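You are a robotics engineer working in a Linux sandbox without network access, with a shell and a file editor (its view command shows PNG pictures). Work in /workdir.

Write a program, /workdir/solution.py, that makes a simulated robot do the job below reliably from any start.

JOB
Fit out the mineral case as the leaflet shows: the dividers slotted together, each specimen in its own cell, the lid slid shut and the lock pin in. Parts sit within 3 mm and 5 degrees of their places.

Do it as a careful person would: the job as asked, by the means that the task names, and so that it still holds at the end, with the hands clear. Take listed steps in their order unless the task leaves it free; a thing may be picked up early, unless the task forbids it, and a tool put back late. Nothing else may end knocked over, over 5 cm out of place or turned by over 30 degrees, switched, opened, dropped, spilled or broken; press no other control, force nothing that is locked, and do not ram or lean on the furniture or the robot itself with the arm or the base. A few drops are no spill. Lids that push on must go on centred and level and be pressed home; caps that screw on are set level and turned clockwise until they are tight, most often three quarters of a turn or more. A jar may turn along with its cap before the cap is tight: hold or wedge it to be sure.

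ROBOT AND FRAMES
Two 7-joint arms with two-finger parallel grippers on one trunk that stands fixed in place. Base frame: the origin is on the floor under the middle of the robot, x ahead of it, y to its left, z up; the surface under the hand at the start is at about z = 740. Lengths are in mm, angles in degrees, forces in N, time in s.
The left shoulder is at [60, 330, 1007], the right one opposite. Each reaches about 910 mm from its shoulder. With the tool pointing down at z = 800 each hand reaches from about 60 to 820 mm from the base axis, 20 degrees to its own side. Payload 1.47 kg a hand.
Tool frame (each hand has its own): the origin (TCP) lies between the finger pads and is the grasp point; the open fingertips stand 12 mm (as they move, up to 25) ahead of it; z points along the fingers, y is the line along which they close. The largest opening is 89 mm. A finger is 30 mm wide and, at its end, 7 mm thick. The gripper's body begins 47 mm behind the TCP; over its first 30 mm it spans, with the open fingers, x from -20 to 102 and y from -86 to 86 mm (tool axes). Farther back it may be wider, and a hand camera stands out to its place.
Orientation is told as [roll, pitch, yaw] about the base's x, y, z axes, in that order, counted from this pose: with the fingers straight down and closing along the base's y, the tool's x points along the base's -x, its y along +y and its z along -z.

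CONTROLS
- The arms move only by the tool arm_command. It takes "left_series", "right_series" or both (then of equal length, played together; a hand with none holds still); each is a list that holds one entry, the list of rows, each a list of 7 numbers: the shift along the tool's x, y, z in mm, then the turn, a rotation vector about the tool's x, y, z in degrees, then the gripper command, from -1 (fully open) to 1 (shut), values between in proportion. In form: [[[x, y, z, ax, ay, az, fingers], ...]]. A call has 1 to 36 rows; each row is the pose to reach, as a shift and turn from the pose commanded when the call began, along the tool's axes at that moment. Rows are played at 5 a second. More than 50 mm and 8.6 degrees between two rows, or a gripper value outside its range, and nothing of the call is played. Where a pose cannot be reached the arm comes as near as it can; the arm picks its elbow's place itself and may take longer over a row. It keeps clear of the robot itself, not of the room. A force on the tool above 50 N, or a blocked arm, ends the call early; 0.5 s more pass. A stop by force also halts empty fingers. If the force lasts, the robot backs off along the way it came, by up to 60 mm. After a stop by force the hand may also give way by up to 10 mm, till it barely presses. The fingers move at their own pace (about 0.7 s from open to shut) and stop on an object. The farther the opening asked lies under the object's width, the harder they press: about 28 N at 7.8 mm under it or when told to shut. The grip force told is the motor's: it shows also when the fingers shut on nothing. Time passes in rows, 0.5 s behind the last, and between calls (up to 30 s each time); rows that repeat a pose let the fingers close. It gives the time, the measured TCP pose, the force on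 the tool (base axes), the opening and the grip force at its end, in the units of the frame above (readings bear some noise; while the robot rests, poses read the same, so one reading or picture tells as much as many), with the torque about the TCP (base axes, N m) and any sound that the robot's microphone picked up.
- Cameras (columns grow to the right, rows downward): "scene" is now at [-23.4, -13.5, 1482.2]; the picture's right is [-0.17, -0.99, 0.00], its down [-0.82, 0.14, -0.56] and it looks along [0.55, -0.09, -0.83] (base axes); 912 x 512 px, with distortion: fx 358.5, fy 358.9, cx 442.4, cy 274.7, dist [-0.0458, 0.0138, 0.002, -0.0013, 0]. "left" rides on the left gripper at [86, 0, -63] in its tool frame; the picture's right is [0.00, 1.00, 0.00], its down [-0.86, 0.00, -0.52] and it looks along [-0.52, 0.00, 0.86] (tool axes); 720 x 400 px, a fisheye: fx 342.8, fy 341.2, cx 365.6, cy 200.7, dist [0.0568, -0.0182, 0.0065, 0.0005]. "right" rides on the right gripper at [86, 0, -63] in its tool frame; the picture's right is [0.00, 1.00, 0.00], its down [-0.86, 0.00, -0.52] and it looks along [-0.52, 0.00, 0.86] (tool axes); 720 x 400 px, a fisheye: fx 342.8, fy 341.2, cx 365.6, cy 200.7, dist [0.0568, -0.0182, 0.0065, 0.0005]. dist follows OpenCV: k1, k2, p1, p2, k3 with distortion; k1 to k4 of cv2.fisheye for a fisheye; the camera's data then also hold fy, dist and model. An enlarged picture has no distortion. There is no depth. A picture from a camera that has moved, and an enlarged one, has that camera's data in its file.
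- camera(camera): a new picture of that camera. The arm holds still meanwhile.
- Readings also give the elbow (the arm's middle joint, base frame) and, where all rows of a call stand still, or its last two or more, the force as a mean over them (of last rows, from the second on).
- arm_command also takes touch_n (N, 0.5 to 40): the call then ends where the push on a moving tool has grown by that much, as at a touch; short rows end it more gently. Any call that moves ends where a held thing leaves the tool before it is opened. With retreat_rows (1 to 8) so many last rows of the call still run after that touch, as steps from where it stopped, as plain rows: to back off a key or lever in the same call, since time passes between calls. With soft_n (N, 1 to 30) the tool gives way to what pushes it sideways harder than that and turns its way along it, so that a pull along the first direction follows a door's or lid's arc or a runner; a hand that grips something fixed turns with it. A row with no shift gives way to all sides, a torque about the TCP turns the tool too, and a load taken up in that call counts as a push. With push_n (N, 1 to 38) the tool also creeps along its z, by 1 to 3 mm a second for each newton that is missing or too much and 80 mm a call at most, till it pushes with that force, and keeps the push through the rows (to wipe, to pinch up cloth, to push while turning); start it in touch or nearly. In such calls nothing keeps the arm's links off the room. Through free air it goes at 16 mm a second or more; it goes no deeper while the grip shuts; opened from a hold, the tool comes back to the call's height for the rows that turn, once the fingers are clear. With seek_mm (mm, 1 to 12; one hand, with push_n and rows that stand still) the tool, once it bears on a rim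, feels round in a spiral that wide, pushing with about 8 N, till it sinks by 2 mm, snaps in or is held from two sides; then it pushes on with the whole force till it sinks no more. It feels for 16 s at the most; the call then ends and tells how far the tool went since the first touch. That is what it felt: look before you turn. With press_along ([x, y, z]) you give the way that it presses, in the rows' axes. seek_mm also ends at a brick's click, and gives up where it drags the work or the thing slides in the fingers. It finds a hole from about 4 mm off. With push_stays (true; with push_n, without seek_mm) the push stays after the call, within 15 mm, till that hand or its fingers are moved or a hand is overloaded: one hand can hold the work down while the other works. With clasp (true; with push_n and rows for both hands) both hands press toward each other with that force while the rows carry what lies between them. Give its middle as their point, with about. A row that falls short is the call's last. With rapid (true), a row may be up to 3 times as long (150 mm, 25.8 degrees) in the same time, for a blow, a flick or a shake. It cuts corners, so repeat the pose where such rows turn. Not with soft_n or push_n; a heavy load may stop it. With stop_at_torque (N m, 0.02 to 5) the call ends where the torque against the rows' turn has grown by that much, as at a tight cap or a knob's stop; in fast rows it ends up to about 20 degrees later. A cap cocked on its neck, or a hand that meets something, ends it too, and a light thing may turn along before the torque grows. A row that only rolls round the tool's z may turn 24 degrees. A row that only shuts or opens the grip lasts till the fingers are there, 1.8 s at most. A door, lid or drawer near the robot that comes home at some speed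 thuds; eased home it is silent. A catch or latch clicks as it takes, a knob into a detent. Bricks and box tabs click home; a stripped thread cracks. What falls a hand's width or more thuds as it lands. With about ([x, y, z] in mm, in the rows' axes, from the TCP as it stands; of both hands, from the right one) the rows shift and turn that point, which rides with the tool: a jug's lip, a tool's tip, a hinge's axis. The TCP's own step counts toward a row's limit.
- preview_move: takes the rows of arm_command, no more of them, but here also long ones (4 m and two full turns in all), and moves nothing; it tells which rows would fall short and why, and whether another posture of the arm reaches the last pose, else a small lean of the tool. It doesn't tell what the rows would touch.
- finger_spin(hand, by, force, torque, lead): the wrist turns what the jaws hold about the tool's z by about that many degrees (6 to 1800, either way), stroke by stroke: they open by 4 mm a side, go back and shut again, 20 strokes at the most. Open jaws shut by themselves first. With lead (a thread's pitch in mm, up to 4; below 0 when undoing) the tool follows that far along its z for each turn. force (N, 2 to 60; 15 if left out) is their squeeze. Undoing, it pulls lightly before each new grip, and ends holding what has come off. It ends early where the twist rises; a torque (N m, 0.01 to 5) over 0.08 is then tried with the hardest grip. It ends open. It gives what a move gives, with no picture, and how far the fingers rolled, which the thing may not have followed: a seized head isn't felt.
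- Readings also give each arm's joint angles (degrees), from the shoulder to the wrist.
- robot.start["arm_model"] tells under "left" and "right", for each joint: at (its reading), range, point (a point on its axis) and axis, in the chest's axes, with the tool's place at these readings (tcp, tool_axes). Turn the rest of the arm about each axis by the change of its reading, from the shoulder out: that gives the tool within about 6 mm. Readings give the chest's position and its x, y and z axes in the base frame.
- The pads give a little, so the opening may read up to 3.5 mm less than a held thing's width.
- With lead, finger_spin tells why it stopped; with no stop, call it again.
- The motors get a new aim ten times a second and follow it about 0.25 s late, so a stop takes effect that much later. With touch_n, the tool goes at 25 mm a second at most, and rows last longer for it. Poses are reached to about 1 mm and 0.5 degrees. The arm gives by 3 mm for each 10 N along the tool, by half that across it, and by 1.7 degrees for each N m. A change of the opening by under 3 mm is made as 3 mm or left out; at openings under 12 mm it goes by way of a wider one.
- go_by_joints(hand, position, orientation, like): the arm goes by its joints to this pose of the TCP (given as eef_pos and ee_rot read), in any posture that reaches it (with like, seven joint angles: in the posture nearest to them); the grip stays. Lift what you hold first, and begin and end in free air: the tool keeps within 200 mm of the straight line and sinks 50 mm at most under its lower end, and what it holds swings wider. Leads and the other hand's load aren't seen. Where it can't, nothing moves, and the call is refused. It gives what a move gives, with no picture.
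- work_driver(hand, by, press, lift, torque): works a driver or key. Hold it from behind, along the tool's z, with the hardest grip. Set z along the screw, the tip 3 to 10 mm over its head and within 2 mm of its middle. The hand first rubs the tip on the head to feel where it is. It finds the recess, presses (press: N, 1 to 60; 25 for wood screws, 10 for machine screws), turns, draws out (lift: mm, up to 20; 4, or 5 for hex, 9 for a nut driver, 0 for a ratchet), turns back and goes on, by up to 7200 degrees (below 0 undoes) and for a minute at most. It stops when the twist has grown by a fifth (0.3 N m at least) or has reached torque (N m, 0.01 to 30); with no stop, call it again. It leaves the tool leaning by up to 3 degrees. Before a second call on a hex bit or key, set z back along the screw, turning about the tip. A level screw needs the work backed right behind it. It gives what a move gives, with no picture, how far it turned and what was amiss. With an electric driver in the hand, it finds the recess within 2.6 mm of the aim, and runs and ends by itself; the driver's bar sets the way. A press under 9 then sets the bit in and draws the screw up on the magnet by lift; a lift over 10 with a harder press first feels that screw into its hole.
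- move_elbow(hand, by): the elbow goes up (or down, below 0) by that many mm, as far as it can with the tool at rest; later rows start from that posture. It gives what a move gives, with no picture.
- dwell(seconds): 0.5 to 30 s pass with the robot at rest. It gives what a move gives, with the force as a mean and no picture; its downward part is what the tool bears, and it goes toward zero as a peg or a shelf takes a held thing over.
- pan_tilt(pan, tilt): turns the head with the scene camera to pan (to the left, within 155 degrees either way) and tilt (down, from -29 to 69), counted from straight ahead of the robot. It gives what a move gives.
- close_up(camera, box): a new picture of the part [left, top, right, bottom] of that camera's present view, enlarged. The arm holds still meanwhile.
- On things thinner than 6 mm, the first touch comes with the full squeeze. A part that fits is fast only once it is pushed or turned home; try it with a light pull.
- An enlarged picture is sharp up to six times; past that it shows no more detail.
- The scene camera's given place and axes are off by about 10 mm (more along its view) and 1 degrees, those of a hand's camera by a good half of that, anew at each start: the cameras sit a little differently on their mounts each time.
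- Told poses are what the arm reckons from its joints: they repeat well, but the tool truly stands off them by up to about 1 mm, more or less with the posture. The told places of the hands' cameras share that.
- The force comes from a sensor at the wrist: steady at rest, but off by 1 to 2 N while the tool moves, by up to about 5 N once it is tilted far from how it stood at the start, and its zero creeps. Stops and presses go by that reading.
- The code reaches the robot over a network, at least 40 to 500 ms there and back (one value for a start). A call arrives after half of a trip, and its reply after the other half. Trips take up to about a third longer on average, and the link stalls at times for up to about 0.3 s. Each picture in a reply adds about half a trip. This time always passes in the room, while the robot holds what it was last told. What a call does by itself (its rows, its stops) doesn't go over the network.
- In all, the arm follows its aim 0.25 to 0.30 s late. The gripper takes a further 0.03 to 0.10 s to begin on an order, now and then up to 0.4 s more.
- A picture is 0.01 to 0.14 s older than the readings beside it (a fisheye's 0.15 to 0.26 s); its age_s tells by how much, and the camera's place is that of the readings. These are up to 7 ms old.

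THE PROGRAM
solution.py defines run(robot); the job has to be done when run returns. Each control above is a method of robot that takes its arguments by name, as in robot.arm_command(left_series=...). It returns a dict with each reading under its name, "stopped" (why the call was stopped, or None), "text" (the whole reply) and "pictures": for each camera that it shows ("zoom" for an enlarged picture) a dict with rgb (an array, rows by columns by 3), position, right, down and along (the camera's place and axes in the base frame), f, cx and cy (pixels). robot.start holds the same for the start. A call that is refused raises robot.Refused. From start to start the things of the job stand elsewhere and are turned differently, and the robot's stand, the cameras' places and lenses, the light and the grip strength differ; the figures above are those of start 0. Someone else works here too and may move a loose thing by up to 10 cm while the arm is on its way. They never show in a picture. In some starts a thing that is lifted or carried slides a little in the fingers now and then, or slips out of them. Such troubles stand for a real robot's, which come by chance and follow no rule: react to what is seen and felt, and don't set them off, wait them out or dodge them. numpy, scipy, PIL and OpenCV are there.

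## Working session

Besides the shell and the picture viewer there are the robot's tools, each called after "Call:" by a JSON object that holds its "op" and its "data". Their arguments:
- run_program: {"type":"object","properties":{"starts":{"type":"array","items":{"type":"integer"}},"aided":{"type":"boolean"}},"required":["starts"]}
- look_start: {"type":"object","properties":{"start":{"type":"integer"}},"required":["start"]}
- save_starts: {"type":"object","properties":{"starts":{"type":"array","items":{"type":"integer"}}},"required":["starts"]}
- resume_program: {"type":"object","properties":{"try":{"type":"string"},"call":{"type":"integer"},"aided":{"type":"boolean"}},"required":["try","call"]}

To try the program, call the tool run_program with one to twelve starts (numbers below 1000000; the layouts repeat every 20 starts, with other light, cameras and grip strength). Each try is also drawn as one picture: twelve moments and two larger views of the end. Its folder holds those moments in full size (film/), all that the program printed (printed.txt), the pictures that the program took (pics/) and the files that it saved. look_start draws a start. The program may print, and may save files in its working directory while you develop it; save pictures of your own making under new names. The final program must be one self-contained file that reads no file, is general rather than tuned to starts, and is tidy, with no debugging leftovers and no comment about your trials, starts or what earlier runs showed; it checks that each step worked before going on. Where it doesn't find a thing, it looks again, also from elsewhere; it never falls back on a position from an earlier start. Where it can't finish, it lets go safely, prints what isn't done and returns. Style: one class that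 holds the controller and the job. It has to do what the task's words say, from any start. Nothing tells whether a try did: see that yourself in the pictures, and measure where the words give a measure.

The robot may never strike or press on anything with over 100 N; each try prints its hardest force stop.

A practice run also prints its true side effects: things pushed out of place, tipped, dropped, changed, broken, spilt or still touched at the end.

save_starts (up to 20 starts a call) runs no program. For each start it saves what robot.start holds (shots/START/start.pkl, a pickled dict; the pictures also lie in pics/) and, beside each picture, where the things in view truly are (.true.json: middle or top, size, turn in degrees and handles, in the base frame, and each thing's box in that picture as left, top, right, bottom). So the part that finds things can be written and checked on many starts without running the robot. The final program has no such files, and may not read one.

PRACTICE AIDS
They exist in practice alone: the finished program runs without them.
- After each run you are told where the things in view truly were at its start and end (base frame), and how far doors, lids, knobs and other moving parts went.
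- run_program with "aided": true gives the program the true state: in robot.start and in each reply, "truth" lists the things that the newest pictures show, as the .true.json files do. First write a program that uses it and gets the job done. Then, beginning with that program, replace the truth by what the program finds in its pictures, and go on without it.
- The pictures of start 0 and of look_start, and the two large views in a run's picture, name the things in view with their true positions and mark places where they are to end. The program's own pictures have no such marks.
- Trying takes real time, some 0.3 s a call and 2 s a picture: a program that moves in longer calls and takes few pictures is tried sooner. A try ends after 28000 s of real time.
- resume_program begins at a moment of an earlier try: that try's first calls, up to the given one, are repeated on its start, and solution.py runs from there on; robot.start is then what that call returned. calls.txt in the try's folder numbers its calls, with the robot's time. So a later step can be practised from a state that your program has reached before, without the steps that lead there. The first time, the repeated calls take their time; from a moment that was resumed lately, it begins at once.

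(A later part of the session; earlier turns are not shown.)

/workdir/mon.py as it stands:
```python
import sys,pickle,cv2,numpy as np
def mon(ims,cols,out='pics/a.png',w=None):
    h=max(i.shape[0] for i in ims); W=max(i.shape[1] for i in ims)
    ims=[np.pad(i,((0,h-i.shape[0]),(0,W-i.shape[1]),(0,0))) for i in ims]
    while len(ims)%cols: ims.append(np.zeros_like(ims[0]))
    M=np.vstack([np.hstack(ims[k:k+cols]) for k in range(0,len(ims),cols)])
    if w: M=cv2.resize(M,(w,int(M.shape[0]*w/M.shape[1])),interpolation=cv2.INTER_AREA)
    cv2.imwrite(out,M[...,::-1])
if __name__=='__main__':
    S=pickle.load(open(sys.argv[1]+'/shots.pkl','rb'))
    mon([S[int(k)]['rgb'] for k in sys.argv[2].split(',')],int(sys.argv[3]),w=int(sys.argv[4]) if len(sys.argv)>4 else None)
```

```bash
cd /workdir && ls && cat build.sh && wc -l src/*.py
```

```text
__pycache__
ba.py
build.sh
dev.py
f2.py
f3.py
fit.py
lay.py
main.py
mon.py
off.py
pics
runs
shots
solution.py
src
start0
t1.py
xs.py
#!/bin/bash
cd /workdir; cat src/[0-9]*.py > main.py; python3 -c "import main"
   91 src/00_head.py
   16 src/10_init.py
   86 src/20_motion.py
   99 src/30_camera.py
   78 src/40_models.py
  144 src/50_fit.py
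  514 total
```

```bash
cd /workdir && cat src/00_head.py src/10_init.py src/20_motion.py src/30_camera.py
```

```text
"""Fits out the mineral case: dividers, twelve specimens, sliding lid and lock pin.

Every part is found by fitting a model of its edges to the pictures. The hand cameras are
calibrated on the case, each part is looked at just before it is gripped and again in the
fingers, and each step is checked by touch or sight before the next one begins.

Poses are 4 x 4 matrices in mm, angles are in degrees. A part's frame has its origin on its
underside. The case's x points to the low wall that the lid enters over, its y to the back.
"""
from types import SimpleNamespace

import cv2
import numpy as np
from numpy.linalg import inv, norm
from scipy import fft, ndimage
from scipy.optimize import linear_sum_assignment
from scipy.spatial.transform import Rotation


def rot(axis, angle):
    matrix = np.eye(4)
    matrix[:3, :3] = Rotation.from_euler(axis, angle, degrees=True).as_matrix()
    return matrix


def shift(x, y, z):
    matrix = np.eye(4)
    matrix[:3, 3] = x, y, z
    return matrix


def nudge(step):
    """The pose for a shift and a rotation vector."""
    matrix = shift(*step[:3])
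    matrix[:3, :3] = Rotation.from_rotvec(step[3:6], degrees=True).as_matrix()
    return matrix


def step_of(pose):
    return np.r_[pose[:3, 3], Rotation.from_matrix(pose[:3, :3]).as_rotvec(degrees=True)]


def apply(pose, points):
    return np.asarray(points, float) @ pose[:3, :3].T + pose[:3, 3]


def wrap(angle):
    return (angle + 180.0) % 360.0 - 180.0


def yaw_of(pose):
    return np.degrees(np.arctan2(-pose[0, 1], pose[1, 1]))


def tilt_of(pose):
    return np.degrees(np.arccos(np.clip(abs(pose[2, 2]), 0.0, 1.0)))


def flat(x, y, z, yaw):
    return shift(x, y, z) @ rot("z", yaw)


def tool_at(x, y, z, yaw, lean=0.0):
    """The tool pointing down; a positive lean raises the camera's side."""
    return flat(x, y, z, yaw) @ rot("y", 180.0 + lean)


TABLE = 740.0
SHOULDER = {"left": np.array([60.0, 330.0, 1007.0]), "right": np.array([60.0, -330.0, 1007.0])}
CAMERA_MOUNT = shift(86.0, 0.0, -63.0) @ rot("xyz", [-31.1, 0.0, 90.0])
FULL_GAP = 88.8
FINGERTIP = ([0.0, 6.5, 22.0, 44.0, 66.0, 89.0], [24.1, 24.8, 25.2, 23.6, 19.7, 13.0])

FLOOR, LEDGE, RIM = 7.0, 41.0, 51.0
PITCH, GRID_X = 54.0, -3.5
HOLE_X, HANDLE_TOP = 114.5, 18.0
DIVIDER_LENGTH = {"long": 218.0, "short": 164.0}
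DIVIDER_HEIGHT = 20.0
DIVIDER_SEATS = [("long", flat(GRID_X, y * PITCH, FLOOR, 0.0)) for y in (0.5, -0.5)] + [
    ("short", flat(GRID_X + x * PITCH, 0.0, FLOOR, 90.0)) for x in (-1, 0, 1)]
KEY = [["pyrite", "malachite", "quartz", "garnet"],
       ["lapis", "calcite", "obsidian", "sulphur"],
       ["amethyst", "galena", "rhodonite", "amazonite"]]
CELLS = {name: shift(GRID_X + (column - 1.5) * PITCH, (1 - row) * PITCH, FLOOR)
         for row, names in enumerate(KEY) for column, name in enumerate(names)}

# How far a fit may move a pose: shifts along and turns about the part's own axes.
ON_TABLE = (10.0, 10.0, 0.0, 0.0, 0.0, 10.0)
FREE = (10.0, 10.0, 10.0, 10.0, 10.0, 10.0)


class MineralCaseJob:
    """The controller of both arms and the job that it does with them."""

    def __init__(self, robot):
        self.robot = robot
        self.reading = robot.start
        self.aim = {hand: self.told_pose(hand) for hand in SHOULDER}
        self.grip = {hand: self.gap(hand) for hand in SHOULDER}
        self.lens = dict(robot.start["pictures"])
        self.correction = {camera: np.zeros(7) for camera in ("scene", "left", "right")}
        self.models = {"lid": self.lid_model(), "specimen": self.specimen_model(),
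                       "long": self.divider_model("long"), "short": self.divider_model("short")}
        self.case = None
        self.seated = []
        self.filled = []

    # ---------------------------------------------------------------- motion

    def told_pose(self, hand):
        return (shift(*self.reading[f"{hand}_eef_pos"]) @ rot("xyz", self.reading[f"{hand}_ee_rot"])
                @ rot("y", 180.0))

    def gap(self, hand):
        return self.reading[f"{hand}_finger_gap"]

    def force(self, hand):
        return np.array(self.reading.get(f"{hand}_mean force", self.reading[f"{hand}_force"]))

    @staticmethod
    def fingertip(gap):
        """How far the fingertips stand ahead of the TCP at this opening."""
        return float(np.interp(gap, *FINGERTIP))

    def play(self, hand, poses, gap=None, **options):
        """Sends the poses as rows. Tells whether all of them were reached."""
        if gap is not None:
            self.grip[hand] = gap
        fingers = float(np.clip(1.0 - 2.0 * self.grip[hand] / FULL_GAP, -1.0, 1.0))
        for first in range(0, len(poses), 36):
            batch = poses[first:first + 36]
            origin = inv(self.aim[hand])
            rows = [[*map(float, step_of(origin @ pose)), fingers] for pose in batch]
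            self.reading = self.robot.arm_command(**{f"{hand}_series": [rows]}, **options)
            miss = step_of(inv(batch[-1]) @ self.told_pose(hand))
            short = bool(self.reading["stopped"]) or "out of reach" in self.reading["text"]
            adrift = norm(miss[:3]) > 8.0 or norm(miss[3:]) > 4.0
            self.aim[hand] = self.told_pose(hand) if short or adrift or "push_n" in options else batch[-1]
            if short or (adrift and "push_n" not in options):
                return False
        return True

    @staticmethod
    def between(start, end, stride, turn=7.0):
        """Evenly spaced poses on the straight way from one pose to another."""
        way = step_of(inv(start) @ end)
        count = int(np.ceil(max(norm(way[:3]) / stride, norm(way[3:]) / turn, 1.0)))
        return [start @ nudge(way * k / count) for k in range(1, count + 1)]

    def move(self, hand, *goals, stride=30.0, turn=7.0, gap=None, **options):
        """Goes through the goals on straight lines."""
        poses = [self.aim[hand]]
        for goal in goals:
            poses += self.between(poses[-1], goal, stride, turn)
        return self.play(hand, poses[1:], gap, **options)

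    def set_gap(self, hand, gap):
        self.play(hand, [self.aim[hand]] * 3, gap)
        return self.gap(hand)

    def rest(self, seconds=0.5):
        self.reading = self.robot.dwell(seconds=seconds)

    @staticmethod
    def bearing(hand, pose):
        offset = pose[:2, 3] - SHOULDER[hand][:2]
        return np.degrees(np.arctan2(offset[1], offset[0]))

    def roll(self, hand, pose):
        """The last joint's angle with the elbow up; it cannot pass through 180."""
        return wrap(180.0 - yaw_of(pose) + self.bearing(hand, pose))

    def sweep(self, hand, start, end, stride):
        """Like between, but the tool turns the way round that the last joint allows."""
        turn = (self.bearing(hand, end) - self.roll(hand, end)
                - self.bearing(hand, start) + self.roll(hand, start))
        unturned = rot("z", -turn)[:3, :3] @ end[:3, :3]
        lean = Rotation.from_matrix(unturned @ start[:3, :3].T).as_rotvec(degrees=True)
        way = end[:3, 3] - start[:3, 3]
        count = int(np.ceil(max(norm(way) / stride, (abs(turn) + norm(lean)) / 8.0, 1.0)))
        poses = []
        for part in np.arange(1, count + 1) / count:
            pose = rot("z", turn * part) @ nudge(np.r_[0, 0, 0, lean * part]) @ start
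            pose[:3, 3] = start[:3, 3] + way * part
            poses.append(pose)
        return poses

    def go_by_joints(self, hand, pose, like):
        angles = Rotation.from_matrix((pose @ rot("y", 180.0))[:3, :3]).as_euler("xyz", degrees=True)
        self.reading = self.robot.go_by_joints(hand=hand, position=pose[:3, 3].tolist(),
                                               orientation=angles.tolist(), like=list(like))
        self.aim[hand] = self.told_pose(hand)

    # ---------------------------------------------------------------- cameras

    def view_of(self, camera, picture):
        axes = np.array([picture["right"], picture["down"], picture["along"]], float).T
        told = shift(*picture["position"])
        told[:3, :3] = Rotation.from_matrix(axes).as_matrix()
        rgb = np.asarray(picture["rgb"], np.float32)
        view = SimpleNamespace(
            camera=camera, told=told, rgb=rgb, tone=cv2.GaussianBlur(np.sqrt(rgb + 4.0), (0, 0), 0.9),
            focal=np.array([picture["f"], picture.get("fy", picture["f"])]),
            centre=np.array([picture["cx"], picture["cy"]]),
            model=picture.get("model"), dist=picture.get("dist"), tool=None, gap=None)
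        if camera != "scene":
            view.tool, view.gap = told @ inv(CAMERA_MOUNT), self.gap(camera)
        return view

    def look(self, camera, points=None, margin=12.0):
        """A new picture; with points, a close-up that holds them."""
        if points is None:
            picture = self.robot.camera(camera=camera)["pictures"][camera]
        else:
            whole = self.view_of(camera, self.lens[camera])
            if camera != "scene":
                whole.told = self.aim[camera] @ CAMERA_MOUNT
            pixels = self.project(whole, points)
            size = np.array(whole.rgb.shape[1::-1], float) - 1.0
            low = np.clip(pixels.min(0) - margin, 0.0, size - 60.0)
            high = np.clip(pixels.max(0) + margin, low + 60.0, size)
            picture = self.robot.close_up(camera=camera, box=[*map(float, low), *map(float, high)])
            picture = picture["pictures"]["zoom"]
        view = self.view_of(camera, picture)
        if camera != "scene" and norm(self.force(camera)) < 4.0:
            self.aim[camera] = view.tool
        return view

    def eye(self, view, correction=None):
        correction = self.correction[view.camera] if correction is None else correction
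        return view.told @ nudge(correction)

    def project(self, view, points, correction=None):
        correction = self.correction[view.camera] if correction is None else correction
        x, y, z = np.moveaxis(apply(inv(self.eye(view, correction)), points), -1, 0)
        if view.model == "fisheye":
            radius = np.hypot(x, y) + 1e-9
            angle = np.arctan2(radius, z)
            scale = angle * np.polyval([*view.dist[::-1], 1.0], angle ** 2) / radius
            x, y = x * scale, y * scale
        else:
            z = np.maximum(z, 1e-3)
            x, y = x / z, y / z
            if view.model:
                k1, k2, p1, p2, k3 = view.dist
                r2 = x * x + y * y
                scale = np.polyval([k3, k2, k1, 1.0], r2)
                x, y = (x * scale + 2 * p1 * x * y + p2 * (r2 + 2 * x * x),
                        y * scale + 2 * p2 * x * y + p1 * (r2 + 2 * y * y))
        return np.stack([x, y], -1) * view.focal * (1.0 + correction[6] / 100.0) + view.centre

    def sample(self, view, points, image=None):
        """The picture's values at a 2-d array of points, and which of them it shows."""
        pixels = self.project(view, points).astype(np.float32)
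        image = view.rgb if image is None else image
        values = cv2.remap(image, pixels[..., 0], pixels[..., 1], cv2.INTER_LINEAR,
                           borderMode=cv2.BORDER_REPLICATE)
        return values, self.shows(view, points, pixels)

    def shows(self, view, points, pixels, border=3.0):
        size = np.array(view.rgb.shape[1::-1])
        shown = ((pixels > border) & (pixels < size - 1 - border)).all(-1)
        if view.tool is not None:
            to_tool = inv(view.tool)
            shown[shown] = ~self.hidden(apply(to_tool, points[shown]), apply(to_tool, self.eye(view)[:3, 3]),
                                        self.finger_boxes(view.gap), -1.0)
        return shown

    def finger_boxes(self, gap):
        tip, half = self.fingertip(gap), gap / 2.0
        boxes = [(-20, 20, -55, 55, -120, -47)]
        for side in (-1, 1):
            boxes += [(-15, 15, side * half, side * (half + 12), tip - 42, tip),
                      (-15, 15, side * (half + 3), side * (half + 50), -60, tip - 42)]
        return boxes

    @staticmethod
    def hidden(points, eye, boxes, shrink=0.5):
        """Which points have one of the boxes between them and the eye."""
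        blocked = np.zeros(len(points), bool)
        rate = 1.0 / (eye - points + 1e-9)
        for box in np.array(boxes, float).reshape(-1, 3, 2):
            first, second = (box.min(1) + shrink - points) * rate, (box.max(1) - shrink - points) * rate
            enter, leave = np.minimum(first, second).max(1), np.maximum(first, second).min(1)
            blocked |= (leave > np.maximum(enter, 0.0)) & (enter < 1.0)
        return blocked

    @staticmethod
    def lattice(pose, xs, ys, z=0.0):
        x, y = np.meshgrid(xs, ys)
        return apply(pose, np.stack([x, y, np.full_like(x, z, float)], -1))
```

```bash
cd /workdir && cat src/40_models.py src/50_fit.py off.py t1.py
```

```text
    # ---------------------------------------------------------------- edge models of the parts

    @staticmethod
    def edge_model(edges, boxes, channel=None):
        """Samples edges (start, end, spacing). With a colour channel, the part is taken to be
        the brighter side in it, which lies to the left of each edge as seen from above."""
        points, along, index = [], [], []
        for number, (start, end, spacing) in enumerate(edges):
            start, way = np.array(start, float), np.subtract(end, start)
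            count = max(1, round(norm(way) / spacing))
            points.append(start + np.outer((np.arange(count) + 0.5) / count, way))
            along.append(np.tile(way / norm(way), (count, 1)))
            index += [number] * count
        return SimpleNamespace(points=np.vstack(points), along=np.vstack(along), index=np.array(index),
                               edges=edges, boxes=boxes, channel=channel)

    @staticmethod
    def rectangle(x0, x1, y0, y1, z, spacing, inset=0.0):
        return [((x0 + inset, y0, z), (x1 - inset, y0, z), spacing),
                ((x1, y0 + inset, z), (x1, y1 - inset, z), spacing),
                ((x1 - inset, y1, z), (x0 + inset, y1, z), spacing),
                ((x0, y1 - inset, z), (x0, y0 + inset, z), spacing)]

    def case_model(self, lid_on=False):
        """The case with what has been put into it so far."""
        top = FLOOR + DIVIDER_HEIGHT
        edges = [((-122.5, -89, RIM), (-122.5, 89, RIM), 5), ((-113.5, -80, RIM), (-113.5, 80, RIM), 5)]
        boxes = [(-122.5, -113.5, -92, 92, 0, RIM), (106.5, 122.5, -92, 92, 0, LEDGE)]
        for side in (-1, 1):
            edges += [((-120, side * 92, RIM), (120, side * 92, RIM), 5),
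                      ((-111, side * 83, RIM), (102, side * 83, RIM), 5)]
            boxes += [(-122.5, 122.5, side * 83, side * 92, 0, LEDGE), (-122.5, 122.5, side * 87, side * 92, 0, RIM),
                      (-122.5, 105, side * 83, side * 92, 46, RIM)]
        if lid_on:
            return self.edge_model(edges, boxes + [(106.5, 122.5, -86, 86, LEDGE, LEDGE + HANDLE_TOP)])
        edges += [((x, -80, LEDGE), (x, 80, LEDGE), 4) for x in (106.5, 122.5)]
        edges += self.rectangle(HOLE_X - 2.8, HOLE_X + 2.8, -2.8, 2.8, LEDGE, 1.2, 1.0)
        for name, cell in CELLS.items():
            x, y = cell[:2, 3]
            if name in self.filled:
                boxes += [(x - 25, x + 25, y - 25, y + 25, 0, FLOOR + 4), (x - 14, x + 14, y - 12, y + 16, 0, 35)]
            for turn in (0, 90, 180, 270):
                side = flat(x, y, 0.0, turn)
                beyond = apply(side, (PITCH, 0, 0))
                if abs(beyond[0] - GRID_X) > 100 or abs(beyond[1]) > 80:
                    edges += [(apply(side, (out, -19, z)), apply(side, (out, 19, z)), 5)
                              for out, z in ((25, FLOOR), (29, top))]
                    boxes.append(apply(side, [(25, -25, 0), (29, 25, top - 4)]).T.ravel())
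        for kind, seat in (DIVIDER_SEATS[k] for k in self.seated):
            half = DIVIDER_LENGTH[kind] / 2.0
            for middle in np.arange(28.0 - half, half, PITCH):
                edges += [(apply(seat, (middle - 20, y, DIVIDER_HEIGHT)), apply(seat, (middle + 20, y, DIVIDER_HEIGHT)), 8)
                          for y in (-2, 2)]
            boxes.append(apply(seat, [(-half, -2, 0), (half, 2, DIVIDER_HEIGHT)]).T.ravel())
        return self.edge_model(edges, boxes)

    def lid_model(self):
        edges = [((-117, -80, 3), (-117, 80, 3), 5), ((-99.7, -67, 4), (-99.7, 67, 4), 5)]
        edges += self.rectangle(106.5, 122.5, -86, 86, HANDLE_TOP, 3, 2)
        edges += self.rectangle(HOLE_X - 2.6, HOLE_X + 2.6, -2.6, 2.6, HANDLE_TOP, 0.4, 2.0)
        for side in (-1, 1):
            edges += [((-98, side * y, 4), (104, side * y, 4), 5) for y in (69.3, 86)]
        return self.edge_model(edges, [(106.5, 122.5, -86, 86, 0, HANDLE_TOP)])

    def divider_model(self, kind):
        half, top = DIVIDER_LENGTH[kind] / 2.0, DIVIDER_HEIGHT
        stops = [-half, -58, -50, -4, 4, 50, 58, half] if kind == "long" else [-half, half]
        edges = []
        for start, end in zip(stops[::2], stops[1::2]):
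            edges += [((start + 1, -2, top), (end - 1, -2, top), 3), ((end - 1, 2, top), (start + 1, 2, top), 3)]
            for x, side in ((start, -1), (end, 1)):
                edges.append(((x, -0.8 * side, top), (x, 0.8 * side, top), 0.2 if abs(x) == half else 0.5))
        return self.edge_model(edges, [(-half, half, -2, 2, 0, top)], channel=1)

    def specimen_model(self):
        return self.edge_model(self.rectangle(-23.5, 23.5, -23.5, 23.5, 4.0, 1.5, 1.5),
                               [(-12, 12, -12, 12, 4, 26)], channel=2)

    # ---------------------------------------------------------------- fitting models to pictures

    def match_edges(self, view, model, pose, reach):
        """For each model point in sight, the likeliest edge within reach (mm) across it."""
        eye = self.eye(view)[:3, 3]
        world = apply(pose, model.points)
        pixels = self.project(view, world)
        keep = self.shows(view, world, pixels, 6.0) & ~self.hidden(model.points, apply(inv(pose), eye), model.boxes)
        if keep.sum() < 4:
            return None
        world, pixels = world[keep], pixels[keep]
        tangent = self.project(view, apply(pose, model.points[keep] + 0.5 * model.along[keep])) - pixels
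        tangent /= norm(tangent, axis=1)[:, None] + 1e-9
        normal = np.c_[tangent[:, 1], -tangent[:, 0]]
        scale = view.focal[0] / norm(world - eye, axis=1)
        span = reach * scale.mean() + 1.5
        offsets = np.arange(-np.ceil(span) - 1.0, np.ceil(span) + 1.1, 0.5)
        profile = 0.0
        for along in np.linspace(-1.0, 1.0, 3) * np.clip(0.6 * scale.mean(), 1.0, 3.0):
            at = (pixels[:, None] + offsets[:, None] * normal[:, None] + along * tangent[:, None]).astype(np.float32)
            profile = profile + cv2.remap(view.tone, at[..., 0], at[..., 1], cv2.INTER_CUBIC,
                                          borderMode=cv2.BORDER_REPLICATE) / 3.0
        change, offsets = profile[:, 2:] - profile[:, :-2], offsets[1:-1]
        strength = norm(change, axis=-1)
        peaks = (strength[:, 1:-1] >= strength[:, 2:]) & (strength[:, 1:-1] > strength[:, :-2])
        if model.channel is not None:
            peaks &= change[:, 1:-1, model.channel] > 0.0
        merit = peaks * strength[:, 1:-1] * np.exp(-0.5 * (offsets[1:-1] / (0.7 * span)) ** 2)
        rows, best = np.arange(len(merit)), merit.argmax(1) + 1
        before, at_peak, after = (strength[rows, best + k] for k in (-1, 0, 1))
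        offset = offsets[best] + 0.25 * np.clip((before - after) / np.minimum(before - 2 * at_peak + after, -1e-6), -2, 2)
        found = peaks.any(1) & (at_peak > max(0.15, 2.0 * np.percentile(strength, 25)))
        return SimpleNamespace(view=view, points=model.points[keep], index=model.index[keep], normal=normal,
                               pixels=pixels + normal * offset[:, None], scale=scale, found=found)

    def misses(self, match, pose, correction=None):
        """The distances in mm from the model's edges to the matched ones."""
        off = self.project(match.view, apply(pose, match.points), correction) - match.pixels
        return (off * match.normal).sum(1) / match.scale

    @staticmethod
    def solve(residuals, values, spread, weight, tolerance):
        """Robust Gauss-Newton steps; spread says how far each value is expected to be from zero."""
        spread = np.asarray(spread, float)
        free = np.flatnonzero(spread)
        values, error = values.copy(), residuals(values)
        slopes = np.stack([(residuals(values + 0.01 * np.eye(len(values))[k]) - error) / 0.01 for k in free], 1)
        stiffness = (0.3 / spread[free]) ** 2
        for _ in range(8):
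            weighted = slopes.T * weight / (1.0 + (error / tolerance) ** 2)
            step = np.linalg.solve(weighted @ slopes + np.diag(stiffness), -weighted @ error - stiffness * values[free])
            values[free] += step
            error = error + slopes @ step
        return values

    def track(self, model, pose, views, spread=ON_TABLE, reach=3.0, pivot=(0.0, 0.0, 0.0)):
        """Pulls a pose onto the pictures' edges. Its score is the share of points that then agree."""
        def moved(values):
            return pose @ shift(*pivot) @ nudge(values) @ shift(*np.negative(pivot))

        values = np.zeros(6)
        for distance in (reach, 0.7 * reach, 0.5 * reach, 1.0, 0.7):
            matches = [match for view in views if (match := self.match_edges(view, model, moved(values), distance))]
            if not matches:
                return SimpleNamespace(pose=pose, score=0.0, seen=0, agree=np.zeros(0, bool), index=np.zeros(0, int))
            found = np.concatenate([match.found for match in matches])
            values = self.solve(lambda trial: np.concatenate([self.misses(match, moved(trial)) for match in matches]),
                                values, spread, found, 0.25 * distance)
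        agree = np.concatenate([match.found & (abs(self.misses(match, moved(values))) < 0.3 + 0.5 / match.scale)
                                for match in matches])
        return SimpleNamespace(pose=moved(values), score=agree.mean(), seen=len(agree), agree=agree,
                               index=np.concatenate([match.index for match in matches]))

    def edge_field(self, views, points, cell, channel):
        """Edge directions on a lattice as complex numbers: of the gradient if a channel is given,
        else at twice its angle, which leaves out which side is the brighter."""
        total, count = 0.0, 0.0
        for view in views:
            blur = 0.4 * cell * view.focal[0] / norm(points.mean((0, 1)) - view.told[:3, 3])
            tone, shown = self.sample(view, points, cv2.GaussianBlur(view.tone, (0, 0), max(blur, 0.3)))
            slope = (cv2.Sobel(tone, cv2.CV_32F, 1, 0) + 1j * cv2.Sobel(tone, cv2.CV_32F, 0, 1)) / 8.0
            if channel is None:
                field = (slope ** 2).sum(-1)
                field /= abs(field) + 0.06
            else:
                field = slope[..., channel] / (abs(slope[..., channel]) + 0.35)
            total, count = total + field * shown, count + shown
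        return (total / np.maximum(count, 1)).astype(np.complex64)

    def search(self, model, views, frame, span, yaws, cell, count=1, apart=6.0):
        """The poses in the frame's xy plane, within span of its origin, where the model's level
        edges correlate best with the pictures; the best comes first."""
        level = abs(model.along[:, 2]) < 0.1
        spots = model.points[level, 0] + 1j * model.points[level, 1]
        across = 1j * (model.along[level, 0] + 1j * model.along[level, 1])
        heights = np.round(model.points[level, 2] / 2.0)
        extent = np.broadcast_to(span, 2)
        size = [fft.next_fast_len(int(2 * (half + abs(spots).max()) / cell) + 4) for half in extent]
        xs, ys = ((np.arange(n) - n // 2) * cell for n in size)
        layers = [(chosen, fft.fft2(self.edge_field(
            views, self.lattice(frame, xs, ys, model.points[level, 2][chosen].mean()), cell, model.channel)))
            for chosen in (heights == height for height in np.unique(heights))]
        inside = (abs(xs) <= extent[0]) & (abs(ys) <= extent[1])[:, None]
        power = 2 if model.channel is None else 1
        candidates = []
        for yaw in yaws:
            turn, spectrum = np.exp(1j * np.radians(yaw)), 0.0
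            for chosen, field in layers:
                at = spots[chosen] * turn / cell
                template = np.zeros(field.shape, np.complex64)
                np.add.at(template, (np.round(at.imag).astype(int), np.round(at.real).astype(int)),
                          (across[chosen] * turn) ** power)
                spectrum = spectrum + field * fft.fft2(template).conj()
            score = np.where(inside, fft.ifft2(spectrum).real / len(spots), -1.0).astype(np.float32)
            rows, columns = np.nonzero(inside & (score >= cv2.dilate(score, np.ones((5, 5), np.uint8))))
            best = np.argsort(-score[rows, columns])[:count]
            candidates += [(score[r, c], xs[c] + 1j * ys[r], turn) for r, c in zip(rows[best], columns[best])]
        kept = []
        for score, place, turn in sorted(candidates, key=lambda candidate: -candidate[0]):
            if all(abs(place - other) + abs(turn - other_turn) * abs(spots).max() > apart for _, other, other_turn in kept):
                kept.append((score, place, turn))
                if len(kept) == count:
                    break
        return [SimpleNamespace(pose=frame @ flat(place.real, place.imag, 0.0, np.angle(turn, deg=True)), match=score)
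                for score, place, turn in kept]

    def find(self, model, views, frame, span, yaws, cell, tries=4, spread=ON_TABLE):
        """The best fit that tracking makes of the search's best candidates."""
        fits = [self.track(model, candidate.pose, views, spread, reach=2.5 * max(cell, 1.0))
                for candidate in self.search(model, views, frame, span, yaws, cell, tries)]
        return max(fits, key=lambda fit: fit.score * np.sqrt(fit.seen))

    def adjust_camera(self, camera, model, pose, sightings, pose_spread, camera_spread):
        """Corrects a camera's mount and focal length, and the model's pose, so that all views agree.
        A sighting is a view with the pose at which the model fits that view alone."""
        values = np.r_[np.zeros(6), self.correction[camera]]
        matches = [self.match_edges(view, model, own, 0.8) for view, own in sightings]
        for tolerance in (8.0, 2.0, 0.6, 0.3, 0.3):
            values = self.solve(
                lambda trial: np.concatenate([self.misses(match, pose @ nudge(trial), trial[6:]) for match in matches]),
                values, np.r_[pose_spread, camera_spread], np.concatenate([match.found for match in matches]), tolerance)
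        self.correction[camera] = values[6:]
        return pose @ nudge(values)

import sys,time,pickle; sys.path.insert(0,'/workdir')
from main import *
from mon import mon
def job_for(start):
    return MineralCaseJob(SimpleNamespace(start=pickle.load(open(f'/workdir/shots/{start%20}/start.pkl','rb'))))
def views_of(J,run):
    V=[]
    for p in pickle.load(open(run+'/shots.pkl','rb')):
        v=J.view_of(p['cam'],p); v.tag=p.get('tag'); v.truth=p.get('truth'); v.obj=p.get('obj'); v.gap=p.get('gap'); V.append(v)
    return V
def ps(P): return '(%.1f %.1f %.1f | yaw %.2f tilt %.1f)'%(*P[:3,3],yaw_of(P),tilt_of(P))
def draw(J,v,items,im=None):
    im=v.rgb.astype(np.uint8).copy() if im is None else im
    for m,P in items:
        W=apply(P,m.points);uv=J.project(v,W);ok=J.shows(v,W,uv)&~J.hidden(m.points,apply(inv(P),J.eye(v)[:3,3]),m.boxes)
        for u in uv[ok]: cv2.circle(im,tuple((u*8).round().astype(int).tolist()),7,(0,255,255),-1,cv2.LINE_AA,3)
    return im
from off import *
for s in (5,12,15):
    J=job_for(s);V=views_of(J,f'runs/006_start{s}');print('start',s,V[0].truth[0]['centre'],V[0].truth[0]['yaw'])
    sv=[v for v in V if v.tag=='survey'];m=J.case_model();t=time.time()
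    C=J.search(m,sv,flat(520,-150,TABLE,0),(250,300),np.arange(0,360,2),2.5,6);print('search',time.time()-t)
    for c in C:
        f=J.track(m,c.pose,sv,(10,10,10,1,1,10),5);print('  ',ps(c.pose),round(c.match,2),ps(f.pose),round(f.score,2),f.seen)
    P=J.find(m,sv,flat(*C[0].pose[:3,3],yaw_of(C[0].pose)),20,[a+b for a in(0,180) for b in(-2,0,2)],1.5,4,(10,10,10,1,1,10)).pose;P=flat(*P[:2,3],TABLE,yaw_of(P));sg=[]
    for v in V:
        if v.tag=='case':
            t=time.time();f=J.find(m,[v],P,35,np.arange(-4,4.1,1),1.5,4,(10,10,10,1,1,10));print(ps(f.pose),round(f.score,2),f.seen,round(time.time()-t,1));sg.append((v,f.pose))
    P=J.adjust_camera('right',m,P,sg,(30,30,0,0,0,5),(6,6,6,1,1,1,1));print(ps(P),J.correction['right'].round(2))
    for v,_ in sg:
        f=J.track(m,P,[v]);print('   ',step_of(inv(P)@f.pose).round(2),round(f.score,2))
```

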